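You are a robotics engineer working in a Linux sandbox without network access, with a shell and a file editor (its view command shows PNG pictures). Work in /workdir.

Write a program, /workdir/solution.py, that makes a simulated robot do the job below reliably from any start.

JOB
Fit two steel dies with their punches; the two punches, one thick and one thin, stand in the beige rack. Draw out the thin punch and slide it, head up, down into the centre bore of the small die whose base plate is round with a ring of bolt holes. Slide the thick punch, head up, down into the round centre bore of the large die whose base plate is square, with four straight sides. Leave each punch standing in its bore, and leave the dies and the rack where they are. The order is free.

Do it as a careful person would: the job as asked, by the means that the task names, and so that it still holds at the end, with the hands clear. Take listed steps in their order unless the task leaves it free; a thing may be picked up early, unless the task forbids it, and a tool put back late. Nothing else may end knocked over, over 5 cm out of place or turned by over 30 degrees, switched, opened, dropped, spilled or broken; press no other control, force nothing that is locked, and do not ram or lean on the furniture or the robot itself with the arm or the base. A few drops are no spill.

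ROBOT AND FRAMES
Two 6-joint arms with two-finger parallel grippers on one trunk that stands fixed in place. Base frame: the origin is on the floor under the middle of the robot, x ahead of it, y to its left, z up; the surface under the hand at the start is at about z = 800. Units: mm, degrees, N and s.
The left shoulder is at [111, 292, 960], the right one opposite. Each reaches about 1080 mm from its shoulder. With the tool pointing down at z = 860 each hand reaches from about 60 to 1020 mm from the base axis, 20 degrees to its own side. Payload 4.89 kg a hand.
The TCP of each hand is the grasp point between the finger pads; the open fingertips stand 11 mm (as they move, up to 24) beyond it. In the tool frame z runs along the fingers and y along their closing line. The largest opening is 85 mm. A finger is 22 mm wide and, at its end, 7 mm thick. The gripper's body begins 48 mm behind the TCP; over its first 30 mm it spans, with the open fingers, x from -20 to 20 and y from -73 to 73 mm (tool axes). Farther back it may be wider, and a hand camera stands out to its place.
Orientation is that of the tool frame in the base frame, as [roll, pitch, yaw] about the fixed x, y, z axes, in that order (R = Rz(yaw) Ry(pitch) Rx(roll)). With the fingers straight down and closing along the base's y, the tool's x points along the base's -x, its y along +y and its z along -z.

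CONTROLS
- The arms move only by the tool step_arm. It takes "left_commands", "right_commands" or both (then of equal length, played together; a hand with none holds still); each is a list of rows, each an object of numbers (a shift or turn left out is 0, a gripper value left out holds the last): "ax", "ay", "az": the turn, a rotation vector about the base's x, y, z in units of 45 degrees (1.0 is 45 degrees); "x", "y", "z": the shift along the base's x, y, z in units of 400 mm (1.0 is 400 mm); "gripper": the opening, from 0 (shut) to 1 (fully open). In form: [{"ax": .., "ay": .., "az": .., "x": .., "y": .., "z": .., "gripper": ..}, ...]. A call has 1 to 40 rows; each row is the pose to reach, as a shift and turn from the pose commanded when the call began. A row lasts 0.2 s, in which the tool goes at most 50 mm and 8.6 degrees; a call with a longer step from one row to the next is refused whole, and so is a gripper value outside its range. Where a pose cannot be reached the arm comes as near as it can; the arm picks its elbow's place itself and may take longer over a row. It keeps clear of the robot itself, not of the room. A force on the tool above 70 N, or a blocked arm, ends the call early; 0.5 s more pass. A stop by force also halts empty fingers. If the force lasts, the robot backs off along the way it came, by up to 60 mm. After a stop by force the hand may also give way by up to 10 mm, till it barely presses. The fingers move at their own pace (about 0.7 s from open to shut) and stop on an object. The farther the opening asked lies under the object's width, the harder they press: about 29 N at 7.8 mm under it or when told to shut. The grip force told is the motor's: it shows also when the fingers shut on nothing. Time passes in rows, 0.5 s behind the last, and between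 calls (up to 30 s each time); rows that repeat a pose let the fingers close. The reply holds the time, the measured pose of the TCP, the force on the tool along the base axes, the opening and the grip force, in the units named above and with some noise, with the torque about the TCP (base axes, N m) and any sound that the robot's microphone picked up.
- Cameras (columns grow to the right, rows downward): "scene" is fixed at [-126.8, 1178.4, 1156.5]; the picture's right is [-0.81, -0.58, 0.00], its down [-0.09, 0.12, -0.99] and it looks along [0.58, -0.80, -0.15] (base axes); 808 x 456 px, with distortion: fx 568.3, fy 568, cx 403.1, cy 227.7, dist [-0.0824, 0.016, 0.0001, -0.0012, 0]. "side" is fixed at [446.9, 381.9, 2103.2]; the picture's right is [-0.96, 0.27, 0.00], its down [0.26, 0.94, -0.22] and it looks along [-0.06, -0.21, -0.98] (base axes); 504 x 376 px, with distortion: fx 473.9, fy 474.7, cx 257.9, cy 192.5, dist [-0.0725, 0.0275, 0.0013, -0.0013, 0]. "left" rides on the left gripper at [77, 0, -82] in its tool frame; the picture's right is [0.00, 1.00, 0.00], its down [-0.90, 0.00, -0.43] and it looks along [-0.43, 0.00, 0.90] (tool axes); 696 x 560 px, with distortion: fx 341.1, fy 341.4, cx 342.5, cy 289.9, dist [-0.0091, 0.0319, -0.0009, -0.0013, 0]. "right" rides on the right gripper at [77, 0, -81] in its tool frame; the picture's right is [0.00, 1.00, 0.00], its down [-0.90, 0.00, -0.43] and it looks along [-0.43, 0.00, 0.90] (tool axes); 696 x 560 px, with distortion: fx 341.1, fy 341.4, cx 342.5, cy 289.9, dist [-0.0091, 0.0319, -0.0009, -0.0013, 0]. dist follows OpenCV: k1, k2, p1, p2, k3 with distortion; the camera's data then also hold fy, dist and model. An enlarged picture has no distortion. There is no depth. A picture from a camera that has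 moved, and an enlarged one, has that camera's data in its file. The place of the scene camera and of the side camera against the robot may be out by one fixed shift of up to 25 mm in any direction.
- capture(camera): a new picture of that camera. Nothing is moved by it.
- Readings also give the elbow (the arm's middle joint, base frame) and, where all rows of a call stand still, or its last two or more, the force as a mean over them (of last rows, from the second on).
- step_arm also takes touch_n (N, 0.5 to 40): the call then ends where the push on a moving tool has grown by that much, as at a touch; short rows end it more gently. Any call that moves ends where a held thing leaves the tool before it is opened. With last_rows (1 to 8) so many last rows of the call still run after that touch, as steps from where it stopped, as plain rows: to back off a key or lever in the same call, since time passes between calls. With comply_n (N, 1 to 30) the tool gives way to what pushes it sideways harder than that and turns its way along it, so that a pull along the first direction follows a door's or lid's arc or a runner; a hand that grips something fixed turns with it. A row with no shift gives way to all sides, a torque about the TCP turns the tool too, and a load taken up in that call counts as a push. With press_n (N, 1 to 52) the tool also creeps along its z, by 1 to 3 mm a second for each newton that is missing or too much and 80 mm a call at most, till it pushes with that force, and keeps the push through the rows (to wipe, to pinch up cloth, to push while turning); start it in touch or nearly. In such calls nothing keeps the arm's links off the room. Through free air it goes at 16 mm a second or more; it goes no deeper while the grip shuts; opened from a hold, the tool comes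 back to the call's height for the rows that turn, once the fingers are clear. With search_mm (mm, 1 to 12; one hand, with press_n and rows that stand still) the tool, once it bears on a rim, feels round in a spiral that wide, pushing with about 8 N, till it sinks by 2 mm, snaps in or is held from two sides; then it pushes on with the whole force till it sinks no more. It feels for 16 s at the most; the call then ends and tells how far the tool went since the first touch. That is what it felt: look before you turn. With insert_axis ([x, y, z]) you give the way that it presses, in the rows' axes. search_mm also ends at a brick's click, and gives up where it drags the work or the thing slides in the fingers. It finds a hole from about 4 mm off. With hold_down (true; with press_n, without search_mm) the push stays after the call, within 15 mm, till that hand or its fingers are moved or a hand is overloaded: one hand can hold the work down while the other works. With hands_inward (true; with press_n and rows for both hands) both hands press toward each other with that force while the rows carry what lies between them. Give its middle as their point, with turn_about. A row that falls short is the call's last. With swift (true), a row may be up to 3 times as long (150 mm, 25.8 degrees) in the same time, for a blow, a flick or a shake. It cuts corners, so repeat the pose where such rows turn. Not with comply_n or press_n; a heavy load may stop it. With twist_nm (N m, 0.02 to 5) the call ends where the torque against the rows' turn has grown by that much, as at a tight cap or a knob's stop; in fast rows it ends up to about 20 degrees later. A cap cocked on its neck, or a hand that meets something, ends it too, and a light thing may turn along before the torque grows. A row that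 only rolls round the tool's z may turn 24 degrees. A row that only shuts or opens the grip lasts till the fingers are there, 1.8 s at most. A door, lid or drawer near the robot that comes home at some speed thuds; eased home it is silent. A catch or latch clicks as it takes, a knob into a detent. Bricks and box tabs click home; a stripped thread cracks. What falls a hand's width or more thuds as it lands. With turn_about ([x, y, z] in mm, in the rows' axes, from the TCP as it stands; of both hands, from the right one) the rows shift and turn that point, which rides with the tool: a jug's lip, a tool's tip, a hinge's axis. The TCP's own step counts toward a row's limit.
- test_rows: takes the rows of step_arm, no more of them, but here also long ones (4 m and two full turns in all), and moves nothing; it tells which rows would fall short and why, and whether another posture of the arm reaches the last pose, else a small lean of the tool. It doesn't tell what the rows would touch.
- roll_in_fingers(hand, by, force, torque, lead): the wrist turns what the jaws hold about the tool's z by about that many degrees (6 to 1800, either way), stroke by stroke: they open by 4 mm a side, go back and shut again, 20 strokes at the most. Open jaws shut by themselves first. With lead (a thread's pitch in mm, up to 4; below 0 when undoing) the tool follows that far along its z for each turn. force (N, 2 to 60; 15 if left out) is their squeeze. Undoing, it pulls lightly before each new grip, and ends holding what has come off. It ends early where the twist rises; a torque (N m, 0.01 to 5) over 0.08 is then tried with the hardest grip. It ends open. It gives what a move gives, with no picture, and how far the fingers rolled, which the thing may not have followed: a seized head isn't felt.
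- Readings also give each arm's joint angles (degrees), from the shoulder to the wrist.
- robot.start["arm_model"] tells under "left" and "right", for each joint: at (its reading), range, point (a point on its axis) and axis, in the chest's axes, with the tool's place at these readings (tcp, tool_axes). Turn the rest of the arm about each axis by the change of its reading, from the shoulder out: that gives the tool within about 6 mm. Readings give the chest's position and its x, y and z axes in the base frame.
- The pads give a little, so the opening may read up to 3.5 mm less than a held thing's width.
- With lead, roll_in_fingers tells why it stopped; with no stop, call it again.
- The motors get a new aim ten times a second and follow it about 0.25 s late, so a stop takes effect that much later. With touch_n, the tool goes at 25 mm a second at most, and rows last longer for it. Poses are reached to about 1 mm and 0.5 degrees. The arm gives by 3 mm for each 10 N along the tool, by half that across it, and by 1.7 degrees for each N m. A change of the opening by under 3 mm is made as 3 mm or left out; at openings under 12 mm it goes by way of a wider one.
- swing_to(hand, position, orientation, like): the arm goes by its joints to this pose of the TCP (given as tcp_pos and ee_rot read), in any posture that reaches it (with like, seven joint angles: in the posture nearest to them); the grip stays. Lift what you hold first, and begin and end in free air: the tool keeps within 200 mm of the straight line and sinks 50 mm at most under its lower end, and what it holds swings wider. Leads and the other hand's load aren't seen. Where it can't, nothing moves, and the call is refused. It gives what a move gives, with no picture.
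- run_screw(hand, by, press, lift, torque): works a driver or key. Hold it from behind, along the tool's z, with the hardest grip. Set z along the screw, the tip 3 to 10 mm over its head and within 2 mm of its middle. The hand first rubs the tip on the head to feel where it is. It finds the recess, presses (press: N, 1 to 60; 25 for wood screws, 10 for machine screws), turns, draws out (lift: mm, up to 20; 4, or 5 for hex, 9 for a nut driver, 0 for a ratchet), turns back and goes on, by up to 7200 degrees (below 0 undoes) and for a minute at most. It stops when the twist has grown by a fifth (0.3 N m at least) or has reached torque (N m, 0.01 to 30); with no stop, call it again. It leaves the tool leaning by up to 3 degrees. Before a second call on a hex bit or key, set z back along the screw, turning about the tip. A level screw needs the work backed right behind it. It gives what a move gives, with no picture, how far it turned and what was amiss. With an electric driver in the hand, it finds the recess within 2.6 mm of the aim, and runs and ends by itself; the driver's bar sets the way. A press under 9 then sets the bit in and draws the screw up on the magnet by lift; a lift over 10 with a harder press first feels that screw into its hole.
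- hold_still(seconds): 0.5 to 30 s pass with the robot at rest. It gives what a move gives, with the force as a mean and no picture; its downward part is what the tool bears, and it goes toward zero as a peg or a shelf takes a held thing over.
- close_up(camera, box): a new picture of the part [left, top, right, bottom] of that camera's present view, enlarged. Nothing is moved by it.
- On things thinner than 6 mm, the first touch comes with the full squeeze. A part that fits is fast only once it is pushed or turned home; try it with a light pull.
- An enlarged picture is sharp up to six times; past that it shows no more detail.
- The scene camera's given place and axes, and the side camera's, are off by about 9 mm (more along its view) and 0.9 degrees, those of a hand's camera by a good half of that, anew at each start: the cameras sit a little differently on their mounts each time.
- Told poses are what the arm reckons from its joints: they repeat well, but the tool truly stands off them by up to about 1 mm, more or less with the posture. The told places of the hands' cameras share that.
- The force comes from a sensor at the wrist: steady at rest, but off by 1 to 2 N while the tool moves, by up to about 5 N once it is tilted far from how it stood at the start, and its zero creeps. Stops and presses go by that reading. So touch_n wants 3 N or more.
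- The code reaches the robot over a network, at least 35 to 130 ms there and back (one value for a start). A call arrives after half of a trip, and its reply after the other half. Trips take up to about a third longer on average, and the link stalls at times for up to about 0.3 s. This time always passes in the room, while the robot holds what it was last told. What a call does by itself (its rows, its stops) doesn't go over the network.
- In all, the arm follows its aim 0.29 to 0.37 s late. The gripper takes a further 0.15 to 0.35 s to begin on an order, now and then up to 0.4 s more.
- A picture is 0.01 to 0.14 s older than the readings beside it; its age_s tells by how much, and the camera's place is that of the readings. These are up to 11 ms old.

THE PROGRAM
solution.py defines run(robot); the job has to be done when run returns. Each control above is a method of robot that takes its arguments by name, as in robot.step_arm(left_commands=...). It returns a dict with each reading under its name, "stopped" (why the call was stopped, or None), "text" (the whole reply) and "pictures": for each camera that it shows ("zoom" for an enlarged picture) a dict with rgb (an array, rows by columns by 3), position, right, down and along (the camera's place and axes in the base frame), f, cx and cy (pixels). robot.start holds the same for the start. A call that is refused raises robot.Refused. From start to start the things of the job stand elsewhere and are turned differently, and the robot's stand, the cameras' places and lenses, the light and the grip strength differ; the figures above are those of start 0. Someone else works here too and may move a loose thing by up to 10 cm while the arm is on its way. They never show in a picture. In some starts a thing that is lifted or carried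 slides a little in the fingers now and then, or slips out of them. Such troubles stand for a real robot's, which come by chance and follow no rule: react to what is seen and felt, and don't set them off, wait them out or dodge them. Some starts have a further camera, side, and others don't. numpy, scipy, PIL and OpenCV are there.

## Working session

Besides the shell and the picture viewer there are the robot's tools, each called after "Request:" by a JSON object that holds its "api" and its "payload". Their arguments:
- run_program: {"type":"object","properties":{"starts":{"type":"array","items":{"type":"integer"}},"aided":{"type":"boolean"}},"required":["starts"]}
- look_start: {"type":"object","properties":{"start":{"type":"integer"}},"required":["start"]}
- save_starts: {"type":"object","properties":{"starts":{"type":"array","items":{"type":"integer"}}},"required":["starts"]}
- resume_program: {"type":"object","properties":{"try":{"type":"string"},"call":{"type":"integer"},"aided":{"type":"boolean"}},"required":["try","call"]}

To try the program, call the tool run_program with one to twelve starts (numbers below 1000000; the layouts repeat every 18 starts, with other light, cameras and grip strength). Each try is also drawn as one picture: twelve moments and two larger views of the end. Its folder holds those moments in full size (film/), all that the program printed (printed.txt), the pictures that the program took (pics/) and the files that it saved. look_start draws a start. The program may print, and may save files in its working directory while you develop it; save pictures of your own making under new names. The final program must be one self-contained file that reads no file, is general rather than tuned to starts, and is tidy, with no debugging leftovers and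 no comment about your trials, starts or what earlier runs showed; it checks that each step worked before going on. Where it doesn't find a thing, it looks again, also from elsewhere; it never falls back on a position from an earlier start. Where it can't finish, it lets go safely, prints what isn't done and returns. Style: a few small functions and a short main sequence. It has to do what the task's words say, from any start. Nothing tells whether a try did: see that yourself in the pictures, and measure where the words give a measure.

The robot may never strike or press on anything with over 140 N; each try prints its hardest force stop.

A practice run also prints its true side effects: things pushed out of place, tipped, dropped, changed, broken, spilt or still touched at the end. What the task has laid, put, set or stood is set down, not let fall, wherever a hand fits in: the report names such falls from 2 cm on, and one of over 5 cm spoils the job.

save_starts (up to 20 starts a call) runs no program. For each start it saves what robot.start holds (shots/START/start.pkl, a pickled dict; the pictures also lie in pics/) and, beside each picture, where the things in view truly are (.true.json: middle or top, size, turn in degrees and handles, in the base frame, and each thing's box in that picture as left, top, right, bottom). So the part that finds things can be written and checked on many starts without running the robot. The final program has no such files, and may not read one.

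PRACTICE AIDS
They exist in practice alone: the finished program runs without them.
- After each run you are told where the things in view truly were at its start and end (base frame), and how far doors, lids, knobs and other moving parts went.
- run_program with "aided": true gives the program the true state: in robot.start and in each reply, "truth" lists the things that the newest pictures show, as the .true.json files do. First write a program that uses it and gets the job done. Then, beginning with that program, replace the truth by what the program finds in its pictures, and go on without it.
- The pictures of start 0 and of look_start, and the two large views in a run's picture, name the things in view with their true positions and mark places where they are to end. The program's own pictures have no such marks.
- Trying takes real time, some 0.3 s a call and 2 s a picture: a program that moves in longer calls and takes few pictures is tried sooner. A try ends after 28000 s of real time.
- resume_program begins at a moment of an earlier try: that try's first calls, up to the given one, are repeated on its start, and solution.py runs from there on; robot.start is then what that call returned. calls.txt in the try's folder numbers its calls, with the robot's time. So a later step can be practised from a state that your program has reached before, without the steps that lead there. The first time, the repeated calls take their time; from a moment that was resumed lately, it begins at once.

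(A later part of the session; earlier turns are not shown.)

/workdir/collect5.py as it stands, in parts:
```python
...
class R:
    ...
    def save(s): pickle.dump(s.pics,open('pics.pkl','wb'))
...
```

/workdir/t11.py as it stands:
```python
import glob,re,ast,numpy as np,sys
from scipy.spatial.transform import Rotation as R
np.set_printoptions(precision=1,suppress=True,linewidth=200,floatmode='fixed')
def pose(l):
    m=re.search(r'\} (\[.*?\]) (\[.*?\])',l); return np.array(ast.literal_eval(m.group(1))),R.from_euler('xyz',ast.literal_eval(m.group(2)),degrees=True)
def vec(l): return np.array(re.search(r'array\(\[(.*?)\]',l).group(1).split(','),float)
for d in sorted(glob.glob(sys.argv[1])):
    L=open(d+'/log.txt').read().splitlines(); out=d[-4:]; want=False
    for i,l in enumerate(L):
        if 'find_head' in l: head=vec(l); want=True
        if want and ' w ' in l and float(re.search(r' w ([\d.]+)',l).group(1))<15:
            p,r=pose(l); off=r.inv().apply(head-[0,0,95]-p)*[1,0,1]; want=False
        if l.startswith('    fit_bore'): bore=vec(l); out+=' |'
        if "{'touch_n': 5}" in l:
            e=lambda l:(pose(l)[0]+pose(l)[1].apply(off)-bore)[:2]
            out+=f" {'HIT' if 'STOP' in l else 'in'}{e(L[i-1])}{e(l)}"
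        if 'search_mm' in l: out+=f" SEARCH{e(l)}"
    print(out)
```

Request:
{"api": "run_program", "payload": {"starts": [216,217,218,219,220,221,222,223,224,225,226,227]}}

```text
start 216: the program ran to its end; ended at 138 s after 91 calls; force stops 0; side effects: none; picture: runs/013_start216/film.png
truly, at the start (base frame, mm): thin punch middle [462.0, -80.0, 853.0], turned -90.0 degrees; 19b-110 die bore top [448.0, 187.0, 800.0], turned -113.0 degrees; thick punch middle [498.0, -80.0, 853.0], turned -90.0 degrees; punch rack middle [480.0, -80.0, 818.0], turned -90.0 degrees; small parts tray middle [585.0, -80.0, 810.0], turned -90.0 degrees; field meter middle [492.0, -270.0, 816.0], turned -90.0 degrees; small hex key middle [664.0, -275.0, 809.0], turned -90.0 degrees; square-flanged die middle [556.0, 382.0, 828.0], turned 176.0 degrees; stub punch bag middle [724.0, 110.0, 837.0], turned -90.0 degrees; field meter's power key middle [430.0, -316.0, 832.0], slid to -0.0 (shut 0.0, open 2.0); punch blank bag middle [839.0, 43.0, 840.0], turned -90.0 degrees; round-flanged die middle [457.0, 182.0, 822.0], turned -118.0 degrees; labelled insert pack middle [808.0, 109.0, 824.0], turned -90.0 degrees; large hex key middle [778.0, -355.0, 812.0], turned -90.0 degrees; large hex-bored die middle [782.0, 186.0, 828.0], turned -92.0 degrees; stepped die bag middle [887.0, 47.0, 855.0], turned -90.0 degrees
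truly, at the end (base frame, mm): thin punch middle [448.0, 187.0, 847.0], turned -89.0 degrees; 19b-110 die bore top [448.0, 187.0, 800.0], turned -113.0 degrees; thick punch middle [556.0, 396.0, 847.0], turned -99.0 degrees; square-flanged die middle [556.0, 382.0, 828.0], turned 176.0 degrees; hex die insert middle [762.0, 335.0, 806.0], turned -90.0 degrees; round-flanged die middle [457.0, 182.0, 822.0], turned -118.0 degrees; large hex die lock screw middle [827.0, 318.0, 844.0], turned to 0.0 degrees (shut 0.0, open 360.0); large hex die middle [827.0, 318.0, 831.0], turned -93.0 degrees; large hex-bored die middle [782.0, 186.0, 828.0], turned -92.0 degrees; field meter's power key middle [430.0, -316.0, 832.0], slid to -0.0 (shut 0.0, open 2.0); small hex-bored die middle [894.0, 474.0, 822.0], turned -96.0 degrees; stub punch bag middle [724.0, 110.0, 837.0], turned -90.0 degrees; field meter middle [492.0, -270.0, 816.0], turned -90.0 degrees; carbide insert middle [430.0, -705.0, 836.0], slid to 0.0 (shut 0.0, open 10.0); large hex-bored die middle [862.0, 190.0, 828.0], turned -92.0 degrees; press ram middle [520.0, -835.0, 1012.0], slid to 0.0 (shut 0.0, open 40.0)
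truly, parts that move: field meter's power key slides from 0 (shut) to 2 (open) mm: -0 at the start, -0 to -0 on the way, -0 at the end; press ram slides from 0 (shut) to 40 (open) mm: 0 at the start, 0 to 0 on the way, 0 at the end; carbide insert slides from 0 (shut) to 10 (open) mm: 0 at the start, 0 to 0 on the way, 0 at the end; large hex die lock screw turns from 0 (shut) to 360 (open) degrees: 0 at the start, 0 to 0 on the way, 0 at the end
The thin punch stands in the round die.
The thick punch stands in the square die.

start 217: the program ran to its end; ended at 136 s after 93 calls; force stops 0; side effects: none; picture: runs/013_start217/film.png
truly, at the start (base frame, mm): thin punch middle [362.0, -130.0, 853.0], turned -90.0 degrees; 19b-110 die bore top [318.0, 18.0, 800.0], turned -129.0 degrees; thick punch middle [398.0, -130.0, 853.0], turned -90.0 degrees; small parts tray middle [485.0, -130.0, 810.0], turned -90.0 degrees; small hex key middle [564.0, -325.0, 809.0], turned -90.0 degrees; square-flanged die middle [499.0, 262.0, 828.0], turned 101.0 degrees; punch blank bag middle [739.0, -7.0, 840.0], turned -90.0 degrees; punch rack middle [380.0, -130.0, 818.0], turned -90.0 degrees; stub punch bag middle [624.0, 60.0, 837.0], turned -90.0 degrees; large hex key middle [678.0, -405.0, 812.0], turned -90.0 degrees; large hex-bored die middle [682.0, 136.0, 828.0], turned -92.0 degrees; large hex die lock screw middle [727.0, 268.0, 844.0], turned to 0.0 degrees (shut 0.0, open 360.0); field meter middle [392.0, -320.0, 816.0], turned -90.0 degrees; hex die insert middle [662.0, 285.0, 806.0], turned -90.0 degrees; large hex die middle [727.0, 268.0, 831.0], turned -93.0 degrees; stepped die bag middle [787.0, -3.0, 855.0], turned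 -90.0 degrees
truly, at the end (base frame, mm): thin punch middle [318.0, 18.0, 847.0], turned -89.0 degrees; 19b-110 die bore top [318.0, 18.0, 800.0], turned -129.0 degrees; thick punch middle [512.0, 266.0, 847.0], turned -90.0 degrees; square-flanged die middle [499.0, 262.0, 828.0], turned 101.0 degrees; hex die insert middle [662.0, 285.0, 806.0], turned -90.0 degrees; large hex die lock screw middle [727.0, 268.0, 844.0], turned to 0.0 degrees (shut 0.0, open 360.0); large hex die middle [727.0, 268.0, 831.0], turned -93.0 degrees; large hex-bored die middle [682.0, 136.0, 828.0], turned -92.0 degrees; stub punch bag middle [624.0, 60.0, 837.0], turned -90.0 degrees; large hex-bored die middle [762.0, 140.0, 828.0], turned -92.0 degrees; field meter's power key middle [330.0, -366.0, 832.0], slid to -0.0 (shut 0.0, open 2.0); labelled insert pack middle [708.0, 59.0, 824.0], turned -90.0 degrees; field meter middle [392.0, -320.0, 816.0], turned -90.0 degrees; round-flanged die middle [325.0, 11.0, 822.0], turned -135.0 degrees; small hex-bored die middle [794.0, 424.0, 822.0], turned -96.0 degrees; marker pen middle [834.0, 271.0, 805.0], turned -48.0 degrees
truly, parts that move: large hex die lock screw turns from 0 (shut) to 360 (open) degrees: 0 at the start, 0 to 0 on the way, 0 at the end; field meter's power key slides from 0 (shut) to 2 (open) mm: -0 at the start, -0 to -0 on the way, -0 at the end; carbide insert slides from 0 (shut) to 10 (open) mm: 0 at the start, 0 to 0 on the way, 0 at the end
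The thin punch stands in the round die.
The thick punch stands in the square die.

start 218: the program ran to its end; ended at 144 s after 91 calls; force stops 0; side effects: none; picture: runs/013_start218/film.png
truly, at the start (base frame, mm): thin punch middle [362.0, -180.0, 853.0], turned -90.0 degrees; 19b-110 die bore top [337.0, 93.0, 800.0], turned 27.0 degrees; thick punch middle [398.0, -180.0, 853.0], turned -90.0 degrees; 19b-410 die bore top [494.0, 258.0, 800.0], turned -160.0 degrees; square-flanged die middle [499.0, 245.0, 828.0], turned -162.0 degrees; hex die insert middle [662.0, 235.0, 806.0], turned -90.0 degrees; large hex die lock screw middle [727.0, 218.0, 844.0], turned to 0.0 degrees (shut 0.0, open 360.0); large hex die middle [727.0, 218.0, 831.0], turned -93.0 degrees; large hex-bored die middle [682.0, 86.0, 828.0], turned -92.0 degrees; small hex-bored die middle [794.0, 374.0, 822.0], turned -96.0 degrees; small parts tray middle [485.0, -180.0, 810.0], turned -90.0 degrees; small hex key middle [564.0, -375.0, 809.0], turned -90.0 degrees; punch blank bag middle [739.0, -57.0, 840.0], turned -90.0 degrees; large hex-bored die middle [762.0, 90.0, 828.0], turned -92.0 degrees; marker pen middle [834.0, 221.0, 805.0], turned -48.0 degrees; stub punch bag middle [624.0, 10.0, 837.0], turned -90.0 degrees
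truly, at the end (base frame, mm): thin punch middle [337.0, 93.0, 847.0], turned -90.0 degrees; 19b-110 die bore top [337.0, 93.0, 800.0], turned 27.0 degrees; thick punch middle [494.0, 259.0, 847.0], turned -87.0 degrees; square-flanged die middle [499.0, 245.0, 828.0], turned -162.0 degrees; hex die insert middle [662.0, 235.0, 806.0], turned -90.0 degrees; large hex die lock screw middle [727.0, 218.0, 844.0], turned to 0.0 degrees (shut 0.0, open 360.0); round-flanged die middle [333.0, 102.0, 822.0], turned 21.0 degrees; large hex die middle [727.0, 218.0, 831.0], turned -93.0 degrees; large hex-bored die middle [682.0, 86.0, 828.0], turned -92.0 degrees; field meter's power key middle [330.0, -416.0, 832.0], slid to -0.0 (shut 0.0, open 2.0); field meter middle [392.0, -370.0, 816.0], turned -90.0 degrees; stub punch bag middle [624.0, 10.0, 837.0], turned -90.0 degrees; large hex-bored die middle [762.0, 90.0, 828.0], turned -92.0 degrees; small hex-bored die middle [794.0, 374.0, 822.0], turned -96.0 degrees; labelled insert pack middle [708.0, 9.0, 824.0], turned -90.0 degrees; marker pen middle [834.0, 221.0, 805.0], turned -48.0 degrees
truly, parts that move: large hex die lock screw turns from 0 (shut) to 360 (open) degrees: 0 at the start, 0 to 0 on the way, 0 at the end; field meter's power key slides from 0 (shut) to 2 (open) mm: -0 at the start, -0 to -0 on the way, -0 at the end
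The thin punch stands in the round die.
The thick punch stands in the square die.

start 219: the program ran to its end; ended at 140 s after 97 calls; force stops 0; side effects: none; picture: runs/013_start219/film.png
truly, at the start (base frame, mm): thin punch middle [412.0, -130.0, 853.0], turned -90.0 degrees; 19b-110 die bore top [366.0, 133.0, 800.0], turned -80.0 degrees; thick punch middle [448.0, -130.0, 853.0], turned -90.0 degrees; 19b-410 die bore top [420.0, 300.0, 800.0], turned -38.0 degrees; large hex die lock screw middle [777.0, 268.0, 844.0], turned to 0.0 degrees (shut 0.0, open 360.0); small parts tray middle [535.0, -130.0, 810.0], turned -90.0 degrees; large hex die middle [777.0, 268.0, 831.0], turned -93.0 degrees; hex die insert middle [712.0, 285.0, 806.0], turned -90.0 degrees; punch rack middle [430.0, -130.0, 818.0], turned -90.0 degrees; small hex-bored die middle [844.0, 424.0, 822.0], turned -96.0 degrees; stub punch bag middle [674.0, 60.0, 837.0], turned -90.0 degrees; small hex key middle [614.0, -325.0, 809.0], turned -90.0 degrees; small round-bored die middle [903.0, 423.0, 822.0], turned -96.0 degrees; marker pen middle [884.0, 271.0, 805.0], turned -48.0 degrees; large hex-bored die middle [732.0, 136.0, 828.0], turned -92.0 degrees; field meter middle [442.0, -320.0, 816.0], turned -90.0 degrees
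truly, at the end (base frame, mm): thin punch middle [367.0, 133.0, 847.0], turned -90.0 degrees; 19b-110 die bore top [366.0, 133.0, 800.0], turned -80.0 degrees; thick punch middle [420.0, 300.0, 847.0], turned -89.0 degrees; square-flanged die middle [428.0, 311.0, 828.0], turned -39.0 degrees; round-flanged die middle [376.0, 134.0, 822.0], turned -86.0 degrees; field meter's power key middle [380.0, -366.0, 832.0], slid to -0.0 (shut 0.0, open 2.0); hex die insert middle [712.0, 285.0, 806.0], turned -90.0 degrees; field meter middle [442.0, -320.0, 816.0], turned -90.0 degrees; large hex die lock screw middle [777.0, 268.0, 844.0], turned to 0.0 degrees (shut 0.0, open 360.0); large hex-bored die middle [732.0, 136.0, 828.0], turned -92.0 degrees; large hex die middle [777.0, 268.0, 831.0], turned -93.0 degrees; stub punch bag middle [674.0, 60.0, 837.0], turned -90.0 degrees; carbide insert middle [380.0, -755.0, 836.0], slid to 0.0 (shut 0.0, open 10.0); small hex key middle [614.0, -325.0, 809.0], turned -90.0 degrees
truly, parts that move: large hex die lock screw turns from 0 (shut) to 360 (open) degrees: 0 at the start, 0 to 0 on the way, 0 at the end; field meter's power key slides from 0 (shut) to 2 (open) mm: -0 at the start, -0 to -0 on the way, -0 at the end; carbide insert slides from 0 (shut) to 10 (open) mm: 0 at the start, 0 to 0 on the way, 0 at the end
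The thin punch stands in the round die.
The thick punch stands in the square die.

start 220: the program ran to its end; ended at 323 s after 205 calls; force stops 0; side effects: none; picture: runs/013_start220/film.png
truly, at the start (base frame, mm): thin punch middle [412.0, -130.0, 853.0], turned -90.0 degrees; 19b-110 die bore top [403.0, 138.0, 800.0], turned -66.0 degrees; thick punch middle [448.0, -130.0, 853.0], turned -90.0 degrees; 19b-410 die bore top [539.0, 369.0, 800.0], turned -41.0 degrees; square-flanged die middle [548.0, 380.0, 828.0], turned -43.0 degrees; small parts tray middle [535.0, -130.0, 810.0], turned -90.0 degrees; punch rack middle [430.0, -130.0, 818.0], turned -90.0 degrees; small hex key middle [615.0, -325.0, 809.0], turned -90.0 degrees; hex die insert middle [712.0, 285.0, 806.0], turned -90.0 degrees; field meter middle [442.0, -320.0, 816.0], turned -90.0 degrees; large hex die lock screw middle [777.0, 268.0, 844.0], turned to 0.0 degrees (shut 0.0, open 360.0); large hex die middle [777.0, 268.0, 831.0], turned -93.0 degrees; field meter's power key middle [380.0, -366.0, 832.0], slid to -0.0 (shut 0.0, open 2.0); round-flanged die middle [413.0, 141.0, 822.0], turned -71.0 degrees; stub punch bag middle [674.0, 60.0, 837.0], turned -90.0 degrees; large hex key middle [728.0, -405.0, 812.0], turned -90.0 degrees
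truly, at the end (base frame, mm): thin punch middle [403.0, 138.0, 847.0], turned -90.0 degrees; 19b-110 die bore top [403.0, 138.0, 800.0], turned -66.0 degrees; thick punch middle [539.0, 369.0, 847.0], turned -90.0 degrees; 19b-410 die bore top [539.0, 369.0, 800.0], turned -41.0 degrees; square-flanged die middle [548.0, 380.0, 828.0], turned -43.0 degrees; hex die insert middle [712.0, 285.0, 806.0], turned -90.0 degrees; large hex die lock screw middle [777.0, 268.0, 844.0], turned to 0.0 degrees (shut 0.0, open 360.0); large hex die middle [777.0, 268.0, 831.0], turned -93.0 degrees; round-flanged die middle [413.0, 141.0, 822.0], turned -71.0 degrees; field meter's power key middle [380.0, -366.0, 832.0], slid to -0.0 (shut 0.0, open 2.0); large hex-bored die middle [732.0, 136.0, 828.0], turned -92.0 degrees; small hex-bored die middle [844.0, 424.0, 822.0], turned -96.0 degrees; field meter middle [442.0, -320.0, 816.0], turned -90.0 degrees; large hex-bored die middle [812.0, 140.0, 828.0], turned -92.0 degrees; marker pen middle [884.0, 271.0, 805.0], turned -48.0 degrees; stub punch bag middle [674.0, 60.0, 837.0], turned -90.0 degrees
truly, parts that move: large hex die lock screw turns from 0 (shut) to 360 (open) degrees: 0 at the start, 0 to 0 on the way, 0 at the end; field meter's power key slides from 0 (shut) to 2 (open) mm: -0 at the start, -0 to -0 on the way, -0 at the end
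The thin punch stands in the round die.
The thick punch stands in the square die.

start 221: the program ran to its end; ended at 140 s after 91 calls; force stops 0; side effects: none; picture: runs/013_start221/film.png
truly, at the start (base frame, mm): thin punch middle [362.0, -130.0, 853.0], turned -90.0 degrees; 19b-110 die bore top [372.0, 31.0, 800.0], turned -89.0 degrees; thick punch middle [398.0, -130.0, 853.0], turned -90.0 degrees; large hex die lock screw middle [727.0, 268.0, 844.0], turned to 0.0 degrees (shut 0.0, open 360.0); large hex die middle [727.0, 268.0, 831.0], turned -93.0 degrees; hex die insert middle [662.0, 285.0, 806.0], turned -90.0 degrees; small hex-bored die middle [794.0, 424.0, 822.0], turned -96.0 degrees; small parts tray middle [485.0, -130.0, 810.0], turned -90.0 degrees; square-flanged die middle [467.0, 342.0, 828.0], turned -85.0 degrees; small round-bored die middle [853.0, 423.0, 822.0], turned -96.0 degrees; punch rack middle [380.0, -130.0, 818.0], turned -90.0 degrees; small hex key middle [565.0, -325.0, 809.0], turned -90.0 degrees; large hex-bored die middle [682.0, 136.0, 828.0], turned -92.0 degrees; marker pen middle [834.0, 271.0, 805.0], turned -48.0 degrees; large hex-bored die middle [762.0, 140.0, 828.0], turned -92.0 degrees; marker cap middle [876.0, 311.0, 805.0], turned -48.0 degrees
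truly, at the end (base frame, mm): thin punch middle [372.0, 31.0, 847.0], turned -90.0 degrees; 19b-110 die bore top [372.0, 31.0, 800.0], turned -89.0 degrees; thick punch middle [453.0, 340.0, 847.0], turned -90.0 degrees; square-flanged die middle [467.0, 342.0, 828.0], turned -85.0 degrees; hex die insert middle [662.0, 285.0, 806.0], turned -90.0 degrees; large hex die lock screw middle [727.0, 268.0, 844.0], turned to 0.0 degrees (shut 0.0, open 360.0); large hex die middle [727.0, 268.0, 831.0], turned -93.0 degrees; field meter's power key middle [330.0, -366.0, 832.0], slid to -0.0 (shut 0.0, open 2.0); large hex-bored die middle [682.0, 136.0, 828.0], turned -92.0 degrees; field meter middle [392.0, -320.0, 816.0], turned -90.0 degrees; round-flanged die middle [382.0, 30.0, 822.0], turned -95.0 degrees; small hex-bored die middle [794.0, 424.0, 822.0], turned -96.0 degrees; stub punch bag middle [624.0, 60.0, 837.0], turned -90.0 degrees; large hex-bored die middle [762.0, 140.0, 828.0], turned -92.0 degrees; small hex key middle [565.0, -325.0, 809.0], turned -90.0 degrees; labelled insert pack middle [708.0, 59.0, 824.0], turned -90.0 degrees
truly, parts that move: large hex die lock screw turns from 0 (shut) to 360 (open) degrees: 0 at the start, 0 to 0 on the way, 0 at the end; field meter's power key slides from 0 (shut) to 2 (open) mm: -0 at the start, -0 to -0 on the way, -0 at the end
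The thin punch stands in the round die.
The thick punch stands in the square die.

start 222: the program ran to its end; ended at 143 s after 91 calls; force stops 0; side effects: none; picture: runs/013_start222/film.png
truly, at the start (base frame, mm): thin punch middle [362.0, -180.0, 853.0], turned -90.0 degrees; 19b-110 die bore top [369.0, 16.0, 800.0], turned -95.0 degrees; thick punch middle [398.0, -180.0, 853.0], turned -90.0 degrees; 19b-410 die bore top [402.0, 137.0, 800.0], turned -11.0 degrees; large hex die lock screw middle [727.0, 218.0, 844.0], turned to 0.0 degrees (shut 0.0, open 360.0); large hex die middle [727.0, 218.0, 831.0], turned -93.0 degrees; large hex-bored die middle [682.0, 86.0, 828.0], turned -92.0 degrees; hex die insert middle [662.0, 235.0, 806.0], turned -90.0 degrees; large hex-bored die middle [762.0, 90.0, 828.0], turned -92.0 degrees; small hex key middle [565.0, -375.0, 809.0], turned -90.0 degrees; labelled insert pack middle [708.0, 9.0, 824.0], turned -90.0 degrees; small parts tray middle [485.0, -180.0, 810.0], turned -90.0 degrees; stub punch bag middle [624.0, 10.0, 837.0], turned -90.0 degrees; field meter middle [392.0, -370.0, 816.0], turned -90.0 degrees; square-flanged die middle [404.0, 151.0, 828.0], turned -12.0 degrees; punch rack middle [380.0, -180.0, 818.0], turned -90.0 degrees
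truly, at the end (base frame, mm): thin punch middle [369.0, 16.0, 847.0], turned -90.0 degrees; 19b-110 die bore top [369.0, 16.0, 800.0], turned -95.0 degrees; thick punch middle [402.0, 137.0, 847.0], turned -90.0 degrees; square-flanged die middle [404.0, 151.0, 828.0], turned -12.0 degrees; round-flanged die middle [379.0, 14.0, 822.0], turned -101.0 degrees; stub punch bag middle [624.0, 10.0, 837.0], turned -90.0 degrees; field meter's power key middle [330.0, -416.0, 832.0], slid to -0.0 (shut 0.0, open 2.0); large hex-bored die middle [682.0, 86.0, 828.0], turned -92.0 degrees; hex die insert middle [662.0, 235.0, 806.0], turned -90.0 degrees; field meter middle [392.0, -370.0, 816.0], turned -90.0 degrees; punch rack middle [380.0, -180.0, 818.0], turned -90.0 degrees; large hex die lock screw middle [727.0, 218.0, 844.0], turned to 0.0 degrees (shut 0.0, open 360.0); large hex die middle [727.0, 218.0, 831.0], turned -93.0 degrees; small parts tray middle [485.0, -180.0, 810.0], turned -90.0 degrees; labelled insert pack middle [708.0, 9.0, 824.0], turned -90.0 degrees; small hex key middle [565.0, -375.0, 809.0], turned -90.0 degrees
truly, parts that move: large hex die lock screw turns from 0 (shut) to 360 (open) degrees: 0 at the start, 0 to 0 on the way, 0 at the end; field meter's power key slides from 0 (shut) to 2 (open) mm: -0 at the start, -0 to -0 on the way, -0 at the end
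The thin punch stands in the round die.
The thick punch stands in the square die.

start 223: the program ran to its end; ended at 136 s after 91 calls; force stops 0; side effects: none; picture: runs/013_start223/film.png
truly, at the start (base frame, mm): thin punch middle [462.0, -180.0, 853.0], turned -90.0 degrees; 19b-110 die bore top [454.0, -22.0, 800.0], turned -57.0 degrees; thick punch middle [498.0, -180.0, 853.0], turned -90.0 degrees; 19b-410 die bore top [461.0, 200.0, 800.0], turned -150.0 degrees; square-flanged die middle [469.0, 188.0, 828.0], turned -151.0 degrees; punch rack middle [480.0, -180.0, 818.0], turned -90.0 degrees; field meter middle [492.0, -370.0, 816.0], turned -90.0 degrees; small parts tray middle [585.0, -180.0, 810.0], turned -90.0 degrees; field meter's power key middle [430.0, -416.0, 832.0], slid to -0.0 (shut 0.0, open 2.0); round-flanged die middle [463.0, -17.0, 822.0], turned -63.0 degrees; small hex key middle [664.0, -375.0, 809.0], turned -90.0 degrees; stub punch bag middle [724.0, 10.0, 837.0], turned -90.0 degrees; large hex-bored die middle [782.0, 86.0, 828.0], turned -92.0 degrees; hex die insert middle [762.0, 235.0, 806.0], turned -90.0 degrees; large hex die lock screw middle [827.0, 218.0, 844.0], turned to 0.0 degrees (shut 0.0, open 360.0); large hex die middle [827.0, 218.0, 831.0], turned -93.0 degrees
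truly, at the end (base frame, mm): thin punch middle [454.0, -22.0, 847.0], turned -90.0 degrees; 19b-110 die bore top [454.0, -22.0, 800.0], turned -57.0 degrees; thick punch middle [461.0, 200.0, 847.0], turned -90.0 degrees; square-flanged die middle [469.0, 188.0, 828.0], turned -151.0 degrees; round-flanged die middle [463.0, -17.0, 822.0], turned -63.0 degrees; field meter's power key middle [430.0, -416.0, 832.0], slid to -0.0 (shut 0.0, open 2.0); hex die insert middle [762.0, 235.0, 806.0], turned -90.0 degrees; field meter middle [492.0, -370.0, 816.0], turned -90.0 degrees; large hex-bored die middle [782.0, 86.0, 828.0], turned -92.0 degrees; stub punch bag middle [724.0, 10.0, 837.0], turned -90.0 degrees; large hex die lock screw middle [827.0, 218.0, 844.0], turned to 0.0 degrees (shut 0.0, open 360.0); large hex die middle [827.0, 218.0, 831.0], turned -93.0 degrees; punch rack middle [480.0, -180.0, 818.0], turned -90.0 degrees
truly, parts that move: field meter's power key slides from 0 (shut) to 2 (open) mm: -0 at the start, -0 to -0 on the way, -0 at the end; large hex die lock screw turns from 0 (shut) to 360 (open) degrees: 0 at the start, 0 to 0 on the way, 0 at the end
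The thin punch stands in the round die.
The thick punch stands in the square die.

start 224: the program ran to its end; ended at 143 s after 91 calls; force stops 0; side effects: none; picture: runs/013_start224/film.png
truly, at the start (base frame, mm): thin punch middle [462.0, -180.0, 853.0], turned -90.0 degrees; 19b-110 die bore top [583.0, -46.0, 800.0], turned 38.0 degrees; thick punch middle [498.0, -180.0, 853.0], turned -90.0 degrees; 19b-410 die bore top [494.0, 300.0, 800.0], turned -114.0 degrees; punch rack middle [480.0, -180.0, 818.0], turned -90.0 degrees; square-flanged die middle [507.0, 295.0, 828.0], turned -115.0 degrees; small parts tray middle [585.0, -180.0, 810.0], turned -90.0 degrees; field meter middle [492.0, -370.0, 816.0], turned -90.0 degrees; hex die insert middle [762.0, 235.0, 806.0], turned -90.0 degrees; large hex die lock screw middle [827.0, 218.0, 844.0], turned to 0.0 degrees (shut 0.0, open 360.0); field meter's power key middle [430.0, -416.0, 832.0], slid to -0.0 (shut 0.0, open 2.0); round-flanged die middle [578.0, -38.0, 822.0], turned 32.0 degrees; large hex die middle [827.0, 218.0, 831.0], turned -93.0 degrees; small hex key middle [664.0, -375.0, 809.0], turned -90.0 degrees; large hex-bored die middle [782.0, 86.0, 828.0], turned -92.0 degrees; stub punch bag middle [724.0, 10.0, 837.0], turned -90.0 degrees
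truly, at the end (base frame, mm): thin punch middle [583.0, -46.0, 847.0], turned -89.0 degrees; 19b-110 die bore top [583.0, -46.0, 800.0], turned 38.0 degrees; thick punch middle [494.0, 299.0, 847.0], turned -89.0 degrees; square-flanged die middle [507.0, 295.0, 828.0], turned -115.0 degrees; field meter's power key middle [430.0, -416.0, 832.0], slid to -0.0 (shut 0.0, open 2.0); hex die insert middle [762.0, 235.0, 806.0], turned -90.0 degrees; field meter middle [492.0, -370.0, 816.0], turned -90.0 degrees; large hex die lock screw middle [827.0, 218.0, 844.0], turned to 0.0 degrees (shut 0.0, open 360.0); large hex die middle [827.0, 218.0, 831.0], turned -93.0 degrees; round-flanged die middle [578.0, -38.0, 822.0], turned 32.0 degrees; large hex-bored die middle [782.0, 86.0, 828.0], turned -92.0 degrees; stub punch bag middle [724.0, 10.0, 837.0], turned -90.0 degrees
truly, parts that move: large hex die lock screw turns from 0 (shut) to 360 (open) degrees: 0 at the start, 0 to 0 on the way, 0 at the end; field meter's power key slides from 0 (shut) to 2 (open) mm: -0 at the start, -0 to -0 on the way, -0 at the end
The thin punch stands in the round die.
The thick punch stands in the square die.

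start 225: the program ran to its end; ended at 133 s after 91 calls; force stops 0; side effects: none; picture: runs/013_start225/film.png
truly, at the start (base frame, mm): thin punch middle [412.0, -180.0, 853.0], turned -90.0 degrees; 19b-110 die bore top [418.0, 75.0, 800.0], turned 44.0 degrees; thick punch middle [448.0, -180.0, 853.0], turned -90.0 degrees; square-flanged die middle [547.0, 305.0, 828.0], turned -141.0 degrees; punch rack middle [430.0, -180.0, 818.0], turned -90.0 degrees; small parts tray middle [535.0, -180.0, 810.0], turned -90.0 degrees; field meter middle [442.0, -370.0, 816.0], turned -90.0 degrees; small hex key middle [615.0, -375.0, 809.0], turned -90.0 degrees; round-flanged die middle [412.0, 83.0, 822.0], turned 38.0 degrees; field meter's power key middle [380.0, -416.0, 832.0], slid to -0.0 (shut 0.0, open 2.0); hex die insert middle [712.0, 235.0, 806.0], turned -90.0 degrees; large hex die lock screw middle [777.0, 218.0, 844.0], turned to 0.0 degrees (shut 0.0, open 360.0); large hex die middle [777.0, 218.0, 831.0], turned -93.0 degrees; large hex-bored die middle [732.0, 86.0, 828.0], turned -92.0 degrees; large hex key middle [728.0, -455.0, 812.0], turned -90.0 degrees; stub punch bag middle [674.0, 10.0, 837.0], turned -90.0 degrees
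truly, at the end (base frame, mm): thin punch middle [418.0, 75.0, 847.0], turned -90.0 degrees; 19b-110 die bore top [418.0, 75.0, 800.0], turned 44.0 degrees; thick punch middle [538.0, 315.0, 847.0], turned -88.0 degrees; square-flanged die middle [547.0, 305.0, 828.0], turned -141.0 degrees; hex die insert middle [712.0, 235.0, 806.0], turned -90.0 degrees; large hex die lock screw middle [777.0, 218.0, 844.0], turned to 0.0 degrees (shut 0.0, open 360.0); large hex die middle [777.0, 218.0, 831.0], turned -93.0 degrees; round-flanged die middle [412.0, 83.0, 822.0], turned 38.0 degrees; field meter's power key middle [380.0, -416.0, 832.0], slid to -0.0 (shut 0.0, open 2.0); large hex-bored die middle [732.0, 86.0, 828.0], turned -92.0 degrees; field meter middle [442.0, -370.0, 816.0], turned -90.0 degrees; small hex-bored die middle [844.0, 374.0, 822.0], turned -96.0 degrees; large hex-bored die middle [812.0, 90.0, 828.0], turned -92.0 degrees; stub punch bag middle [674.0, 10.0, 837.0], turned -90.0 degrees; small round-bored die middle [903.0, 373.0, 822.0], turned -96.0 degrees; small hex key middle [615.0, -375.0, 809.0], turned -90.0 degrees
truly, parts that move: field meter's power key slides from 0 (shut) to 2 (open) mm: -0 at the start, -0 to -0 on the way, -0 at the end; large hex die lock screw turns from 0 (shut) to 360 (open) degrees: 0 at the start, 0 to 0 on the way, 0 at the end
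The thin punch stands in the round die.
The thick punch stands in the square die.

start 226: the program ran to its end; ended at 150 s after 97 calls; force stops 0; side effects: none; picture: runs/013_start226/film.png
truly, at the start (base frame, mm): thin punch middle [462.0, -180.0, 853.0], turned -90.0 degrees; 19b-110 die bore top [420.0, 115.0, 800.0], turned 20.0 degrees; thick punch middle [498.0, -180.0, 853.0], turned -90.0 degrees; 19b-410 die bore top [608.0, 122.0, 800.0], turned 116.0 degrees; square-flanged die middle [596.0, 115.0, 828.0], turned 114.0 degrees; round-flanged die middle [417.0, 125.0, 822.0], turned 15.0 degrees; hex die insert middle [762.0, 235.0, 806.0], turned -90.0 degrees; large hex-bored die middle [782.0, 86.0, 828.0], turned -92.0 degrees; punch rack middle [480.0, -180.0, 818.0], turned -90.0 degrees; large hex die lock screw middle [827.0, 218.0, 844.0], turned to 0.0 degrees (shut 0.0, open 360.0); small parts tray middle [585.0, -180.0, 810.0], turned -90.0 degrees; large hex die middle [827.0, 218.0, 831.0], turned -93.0 degrees; field meter middle [492.0, -370.0, 816.0], turned -90.0 degrees; stub punch bag middle [724.0, 10.0, 837.0], turned -90.0 degrees; small hex key middle [664.0, -375.0, 809.0], turned -90.0 degrees; field meter's power key middle [430.0, -416.0, 832.0], slid to -0.0 (shut 0.0, open 2.0)
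truly, at the end (base frame, mm): thin punch middle [420.0, 114.0, 847.0], turned -90.0 degrees; 19b-110 die bore top [420.0, 115.0, 800.0], turned 20.0 degrees; thick punch middle [608.0, 121.0, 847.0], turned -88.0 degrees; square-flanged die middle [596.0, 115.0, 828.0], turned 114.0 degrees; large hex-bored die middle [782.0, 86.0, 828.0], turned -92.0 degrees; stub punch bag middle [724.0, 10.0, 837.0], turned -90.0 degrees; round-flanged die middle [417.0, 125.0, 822.0], turned 15.0 degrees; hex die insert middle [762.0, 235.0, 806.0], turned -90.0 degrees; large hex die lock screw middle [827.0, 218.0, 844.0], turned to 0.0 degrees (shut 0.0, open 360.0); large hex die middle [827.0, 218.0, 831.0], turned -93.0 degrees; labelled insert pack middle [808.0, 9.0, 824.0], turned -90.0 degrees; large hex-bored die middle [862.0, 90.0, 828.0], turned -92.0 degrees; punch blank bag middle [839.0, -57.0, 840.0], turned -90.0 degrees; field meter's power key middle [430.0, -416.0, 832.0], slid to -0.0 (shut 0.0, open 2.0); stepped die bag middle [887.0, -53.0, 855.0], turned -90.0 degrees; small parts tray middle [585.0, -180.0, 810.0], turned -90.0 degrees
truly, parts that move: large hex die lock screw turns from 0 (shut) to 360 (open) degrees: 0 at the start, 0 to 0 on the way, 0 at the end; field meter's power key slides from 0 (shut) to 2 (open) mm: -0 at the start, -0 to -0 on the way, -0 at the end
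The thin punch stands in the round die.
The thick punch stands in the square die.

start 227: the program ran to its end; ended at 145 s after 97 calls; force stops 0; side effects: none; picture: runs/013_start227/film.png
truly, at the start (base frame, mm): thin punch middle [412.0, -80.0, 853.0], turned -90.0 degrees; 19b-110 die bore top [402.0, 284.0, 800.0], turned 25.0 degrees; thick punch middle [448.0, -80.0, 853.0], turned -90.0 degrees; small parts tray middle [535.0, -80.0, 810.0], turned -90.0 degrees; square-flanged die middle [583.0, 366.0, 828.0], turned -69.0 degrees; punch rack middle [430.0, -80.0, 818.0], turned -90.0 degrees; round-flanged die middle [399.0, 293.0, 822.0], turned 20.0 degrees; small hex key middle [614.0, -275.0, 809.0], turned -90.0 degrees; stub punch bag middle [674.0, 110.0, 837.0], turned -90.0 degrees; field meter middle [442.0, -270.0, 816.0], turned -90.0 degrees; punch blank bag middle [789.0, 43.0, 840.0], turned -90.0 degrees; hex die insert middle [712.0, 335.0, 806.0], turned -90.0 degrees; large hex die lock screw middle [777.0, 318.0, 844.0], turned to 0.0 degrees (shut 0.0, open 360.0); large hex die middle [777.0, 318.0, 831.0], turned -93.0 degrees; field meter's power key middle [380.0, -316.0, 832.0], slid to -0.0 (shut 0.0, open 2.0); labelled insert pack middle [758.0, 109.0, 824.0], turned -90.0 degrees
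truly, at the end (base frame, mm): thin punch middle [402.0, 284.0, 847.0], turned -91.0 degrees; 19b-110 die bore top [402.0, 284.0, 800.0], turned 25.0 degrees; thick punch middle [570.0, 359.0, 847.0], turned -89.0 degrees; square-flanged die middle [583.0, 366.0, 828.0], turned -69.0 degrees; hex die insert middle [712.0, 335.0, 806.0], turned -90.0 degrees; large hex die lock screw middle [777.0, 318.0, 844.0], turned to 0.0 degrees (shut 0.0, open 360.0); round-flanged die middle [399.0, 293.0, 822.0], turned 20.0 degrees; large hex die middle [777.0, 318.0, 831.0], turned -93.0 degrees; large hex-bored die middle [732.0, 186.0, 828.0], turned -92.0 degrees; large hex-bored die middle [812.0, 190.0, 828.0], turned -92.0 degrees; small hex-bored die middle [844.0, 474.0, 822.0], turned -96.0 degrees; stub punch bag middle [674.0, 110.0, 837.0], turned -90.0 degrees; field meter's power key middle [380.0, -316.0, 832.0], slid to -0.0 (shut 0.0, open 2.0); labelled insert pack middle [758.0, 109.0, 824.0], turned -90.0 degrees; field meter middle [442.0, -270.0, 816.0], turned -90.0 degrees; small round-bored die middle [903.0, 473.0, 822.0], turned -96.0 degrees
truly, parts that move: large hex die lock screw turns from 0 (shut) to 360 (open) degrees: 0 at the start, 0 to 0 on the way, 0 at the end; field meter's power key slides from 0 (shut) to 2 (open) mm: -0 at the start, -0 to -0 on the way, -0 at the end; carbide insert slides from 0 (shut) to 10 (open) mm: 0 at the start, 0 to 0 on the way, 0 at the end; press ram slides from 0 (shut) to 40 (open) mm: 0 at the start, 0 to 0 on the way, 0 at the end
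The thin punch stands in the round die.
The thick punch stands in the square die.
```

```bash
cd /workdir; awk '{print $4}' runs/013_start220/calls.txt | uniq -c | awk '{printf "%s:%s ", $2,$1}'; echo; ls runs/013_start220/pics | grep png | tr '\n' ' '; cat clean.py wrap.py > solution.py
```

```text
step_arm:3 capture:1 step_arm:1 close_up:1 step_arm:1 close_up:1 step_arm:1 close_up:1 step_arm:1 close_up:1 step_arm:1 close_up:1 step_arm:1 close_up:1 step_arm:1 close_up:1 step_arm:1 close_up:1 step_arm:1 close_up:1 step_arm:1 close_up:1 step_arm:1 close_up:1 step_arm:2 capture:1 step_arm:1 close_up:1 step_arm:2 capture:1 step_arm:5 close_up:1 step_arm:2 close_up:1 step_arm:121 capture:1 step_arm:7 capture:1 step_arm:1 close_up:1 step_arm:1 capture:1 step_arm:1 close_up:1 step_arm:2 capture:1 step_arm:5 close_up:1 step_arm:2 close_up:1 step_arm:7 capture:1 step_arm:6 
000_left.png 000_right.png 000_scene.png 000_side.png 005_left.png 008_zoom.png 010_zoom.png 012_zoom.png 015_zoom.png 017_zoom.png 020_zoom.png 022_zoom.png 025_zoom.png 027_zoom.png 029_zoom.png 032_zoom.png 035_left.png 038_zoom.png 041_left.png 049_zoom.png 053_zoom.png 197_left.png 206_left.png 209_zoom.png 211_left.png 213_zoom.png 216_left.png 223_zoom.png 226_zoom.png 235_left.png 
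```

Request:
{"api": "run_program", "payload": {"starts": [220], "aided": true}}

```text
start 220: the program ran to its end; ended at 202 s after 127 calls; force stops 0; side effects: none; picture: runs/014_start220/film.png
truly, at the start (base frame, mm): thin punch middle [412.0, -130.0, 853.0], turned -90.0 degrees; 19b-110 die bore top [403.0, 138.0, 800.0], turned -66.0 degrees; thick punch middle [448.0, -130.0, 853.0], turned -90.0 degrees; 19b-410 die bore top [539.0, 369.0, 800.0], turned -41.0 degrees; square-flanged die middle [548.0, 380.0, 828.0], turned -43.0 degrees; small parts tray middle [535.0, -130.0, 810.0], turned -90.0 degrees; punch rack middle [430.0, -130.0, 818.0], turned -90.0 degrees; small hex key middle [615.0, -325.0, 809.0], turned -90.0 degrees; hex die insert middle [712.0, 285.0, 806.0], turned -90.0 degrees; field meter middle [442.0, -320.0, 816.0], turned -90.0 degrees; large hex die lock screw middle [777.0, 268.0, 844.0], turned to 0.0 degrees (shut 0.0, open 360.0); large hex die middle [777.0, 268.0, 831.0], turned -93.0 degrees; field meter's power key middle [380.0, -366.0, 832.0], slid to -0.0 (shut 0.0, open 2.0); round-flanged die middle [413.0, 141.0, 822.0], turned -71.0 degrees; stub punch bag middle [674.0, 60.0, 837.0], turned -90.0 degrees; large hex key middle [728.0, -405.0, 812.0], turned -90.0 degrees
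truly, at the end (base frame, mm): thin punch middle [403.0, 138.0, 847.0], turned -90.0 degrees; 19b-110 die bore top [403.0, 138.0, 800.0], turned -66.0 degrees; thick punch middle [539.0, 369.0, 847.0], turned -90.0 degrees; 19b-410 die bore top [539.0, 369.0, 800.0], turned -41.0 degrees; square-flanged die middle [548.0, 380.0, 828.0], turned -42.0 degrees; hex die insert middle [712.0, 285.0, 806.0], turned -90.0 degrees; large hex die lock screw middle [777.0, 268.0, 844.0], turned to 0.0 degrees (shut 0.0, open 360.0); large hex die middle [777.0, 268.0, 831.0], turned -93.0 degrees; round-flanged die middle [413.0, 141.0, 822.0], turned -71.0 degrees; field meter's power key middle [380.0, -366.0, 832.0], slid to -0.0 (shut 0.0, open 2.0); large hex-bored die middle [732.0, 136.0, 828.0], turned -92.0 degrees; small hex-bored die middle [844.0, 424.0, 822.0], turned -96.0 degrees; field meter middle [442.0, -320.0, 816.0], turned -90.0 degrees; large hex-bored die middle [812.0, 140.0, 828.0], turned -92.0 degrees; marker pen middle [884.0, 271.0, 805.0], turned -48.0 degrees; stub punch bag middle [674.0, 60.0, 837.0], turned -90.0 degrees
truly, parts that move: large hex die lock screw turns from 0 (shut) to 360 (open) degrees: 0 at the start, 0 to 0 on the way, 0 at the end; field meter's power key slides from 0 (shut) to 2 (open) mm: -0 at the start, -0 to -0 on the way, -0 at the end
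The thin punch stands in the round die.
The thick punch stands in the square die.
```

```bash
cd /workdir; cp clean.py solution.py; L=runs/014_start220/log.txt; grep fit_mount $L | tail -1; sed -n '/find_head/,/in_place.*0\. /p' $L | cut -c1-150 | grep -vE "^[0-9]+ t [0-9.]+ l \{\} \[40[2-4].[0-9], 13[6-9].[0-9], 9[23][0-9]" | head -50; python3 t11.py 'runs/014*'
python3 -c "
from PIL import Image
fs=['013_start220/pics/038_zoom','013_start220/pics/053_zoom','013_start220/pics/226_zoom']
W=Image.new('RGB',(1500,450))
for k,f in enumerate(fs): W.paste(Image.open('runs/'+f+'.png').convert('RGB').resize((500,450)),(k*500,0))
W.save('view/a.png')"
```

```text
    fit_mount (array([402.76, 137.74, 843.39]), array([ 2.45, -2.84, -0.58, -0.03, -0.04, -0.33]), np.int64(10))
    find_head (array([ 411.83, -130.04,  900.39]), np.float64(1.0))
32 t 44.2 l {} [412.0, -130.1, 1029.2] [-180.0, 0.0, -179.9] F [1.6, 0.7, -0.3] w 40.3 0.1 
33 t 46.0 l {} [411.5, -130.0, 940.5] [-180.0, 0.0, -179.9] F [0.6, -0.2, 0.9] w 40.3 0.0 
34 capture  [('thin ', [412.0, -130.0, 853.0], 0), ('thick', [448.0, -130.0, 853.0], 0)]
    in_place (np.True_, array([0.88, 0.88, 0.87, 0.83], dtype=float32))
35 t 49.8 l {'touch_n': 8} [411.7, -130.2, 874.6] [-180.0, 0.0, -179.9] F [0.6, 0.0, 0.2] w 40.3 0.0 
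36 t 52.0 l {} [411.7, -130.2, 874.4] [-180.0, 0.0, 179.7] F [0.3, 0.1, 0.3] w 9.1 25.1 
37 t 54.4 l {} [411.6, -130.5, 915.1] [-180.0, 0.0, 179.7] F [0.0, 0.3, 0.0] w 9.1 25.3 
38 t 56.5 l {} [411.4, -130.3, 1029.1] [-180.0, 0.0, 179.7] F [0.3, -0.2, -0.9] w 9.1 25.5 
39 t 58.9 l {} [475.3, 136.1, 1029.9] [-180.0, 0.0, 179.7] F [0.7, 0.5, -0.8] w 9.1 25.1 
40 close_up [200, 0, 479, 271] [('thin ', [475.0, 136.0, 1009.0], 0), ('thick', [448.0, -130.0, 853.0], 0)]
    find_dies [([403.0, 138.0], 1.0), ([375.0, 162.0], 0.4)]
41 t 60.5 l {} [403.2, 138.4, 1029.2] [-180.0, 0.0, -179.9] F [0.0, 0.1, -0.2] w 9.1 26.0 
42 t 62.3 l {} [403.4, 138.6, 946.1] [-180.0, 0.0, -179.8] F [-0.1, -0.1, -0.3] w 9.1 25.2 
43 close_up [295, 236, 380, 315] [('thin ', [404.0, 138.0, 925.0], 0), ('thick', [448.0, -130.0, 853.0], 0)]
    fit_bore (array([403.02, 137.86, 843.39]), np.float64(1.0))
48 t 69.7 l {} [402.3, 137.3, 916.9] [-180.0, 0.0, -179.8] F [-0.1, 0.6, -0.5] w 9.1 25.4 
49 t 71.4 l {'touch_n': 5} [401.9, 137.6, 912.6] [-180.0, 0.0, -179.8] F [1.0, -0.4, 1.2] w 9.1 25.4 STOP stopped in row 5 (left hand): the force on t
54 t 78.8 l {} [403.6, 137.7, 917.4] [180.0, 0.1, 179.7] F [-0.4, 0.3, 0.2] w 9.1 25.5 
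55 t 80.4 l {'touch_n': 5} [403.2, 137.8, 912.5] [180.0, 0.1, 179.7] F [1.2, 0.5, 1.5] w 9.1 25.6 STOP stopped in row 5 (left hand): the force on the 
60 t 87.8 l {} [403.4, 137.8, 917.1] [-180.0, 0.0, -179.8] F [0.1, 0.1, 0.0] w 9.1 25.0 
61 t 89.5 l {'touch_n': 5} [403.8, 138.6, 912.6] [-180.0, 0.0, -179.8] F [0.4, 0.2, 1.5] w 9.1 25.3 STOP stopped in row 5 (left hand): the force on th
66 t 96.6 l {} [403.0, 138.8, 916.8] [-180.0, 0.0, 179.7] F [0.5, -0.2, 0.3] w 9.1 25.2 
67 t 98.3 l {'touch_n': 5} [402.7, 138.9, 912.5] [-180.0, 0.0, 179.7] F [0.7, 0.0, 0.6] w 9.1 25.0 STOP stopped in row 5 (left hand): the force on the
72 t 105.6 l {} [402.3, 138.4, 916.9] [180.0, 0.0, -179.8] F [0.0, 0.0, 0.3] w 9.1 25.4 
73 t 107.2 l {'touch_n': 5} [402.3, 138.6, 912.3] [180.0, 0.0, -179.8] F [0.7, 0.2, 0.6] w 9.1 25.6 STOP stopped in row 5 (left hand): the force on th
78 t 114.5 l {} [402.2, 137.7, 917.2] [180.0, 0.0, -179.8] F [0.9, -0.6, 0.4] w 9.1 25.6 
79 t 116.1 l {'touch_n': 5} [402.1, 137.6, 912.5] [180.0, 0.0, -179.8] F [0.7, 0.4, 1.4] w 9.1 25.6 STOP stopped in row 5 (left hand): the force on th
84 t 123.1 l {} [402.7, 137.2, 916.9] [180.0, 0.0, 179.7] F [0.2, 0.5, 0.2] w 9.1 25.7 
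85 t 125.5 l {'touch_n': 5} [402.3, 137.3, 904.3] [180.0, 0.0, 179.7] F [0.1, 1.0, 0.8] w 9.1 25.2 
86 t 128.4 l {'touch_n': 6} [402.5, 137.3, 868.6] [180.0, 0.0, 179.7] F [0.1, 0.1, 0.4] w 9.1 25.4 
87 capture  [('thin ', [403.0, 137.0, 848.0], 0), ('thick', [448.0, -130.0, 853.0], 0)]
    in_place (np.True_, array([0.95, 0.92, 0.97, 0.1 , 0.52, 0.17], dtype=float32))
88 t 130.8 l {} [402.2, 136.8, 868.6] [180.0, 0.0, 179.7] F [-0.1, 0.1, 0.2] w 40.3 0.1 
89 t 132.8 l {} [401.9, 136.9, 943.2] [180.0, 0.0, 179.7] F [0.4, 0.8, 0.5] w 40.3 0.0 
90 t 135.0 l {} [401.9, 136.9, 943.2] [180.0, 0.0, 179.7] F [0.1, 1.0, 0.6] w 0.0 18.3 
91 t 138.7 l {'touch_n': 4} [402.5, 136.3, 918.6] [180.0, 0.0, 179.7] F [0.0, 0.2, 1.0] w 0.0 18.6 STOP stopped in row 15 (left hand): the force on th
92 t 141.0 l {} [402.4, 136.4, 918.6] [180.0, 0.0, 179.7] F [0.5, 0.1, 0.0] w 40.1 0.0 
93 t 143.0 l {} [402.2, 136.7, 1029.1] [180.0, -0.1, 179.7] F [-0.1, 0.0, 0.9] w 40.1 0.1 
94 t 144.9 l {} [399.9, 120.1, 1170.0] [-180.0, 0.0, -179.9] F [-0.3, 0.5, 0.2] w 40.1 0.1 
95 capture  [('thin ', [403.0, 138.0, 847.0], 0), ('thick', [448.0, -130.0, 853.0], 0)]
    find_dies [([538.0, 367.0], 0.95), ([731.0, 134.0], 0.49), ([441.0, -84.0], 0.42)]
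96 t 148.1 l {} [608.0, 367.4, 1029.3] [-180.0, 0.0, -179.8] F [0.4, 0.1, 0.5] w 40.1 0.0 
97 close_up [194, 0, 485, 277] [('thin ', [403.0, 138.0, 847.0], 0), ('thick', [448.0, -130.0, 853.0], 0)]
    find_dies [([539.0, 369.0], 1.0), ([591.0, 374.0], 0.48), ([493.0, 373.0], 0.4)]
98 t 150.9 l {} [400.0, 120.7, 1169.8] [179.9, 0.1, -179.8] F [0.2, 0.4, 0.2] w 40.1 0.0 
99 capture  [('thin ', [403.0, 138.0, 847.0], 0), ('thick', [448.0, -130.0, 853.0], 0)]
    find_racks [([428.4, -130.7], 1.0), ([429.6, -131.3], 0.92), ([446.7, -113.6], 0.55)]
100 t 154.2 l {} [498.6, -130.3, 1029.5] [-179.9, 0.0, 179.7] F [0.6, 0.6, 0.4] w 40.1 0.2 
101 close_up [205, 0, 475, 267] [('thin ', [403.0, 138.0, 847.0], 0), ('thick', [448.0, -130.0, 853.0], 0)]
t220 | HIT[-0.6 -0.6][-1.0 -0.3] HIT[ 0.8 -0.2][ 0.4 -0.1] HIT[ 0.5 -0.1][0.9 0.7] HIT[0.1 0.9][-0.2  1.0] HIT[-0.6  0.5][-0.6  0.7] HIT[-0.7 -0.2][-0.8 -0.3] in[-0.2 -0.7][-0.6 -0.6] | in[ 0.4 -0.5][ 0.3 -0.6]
```

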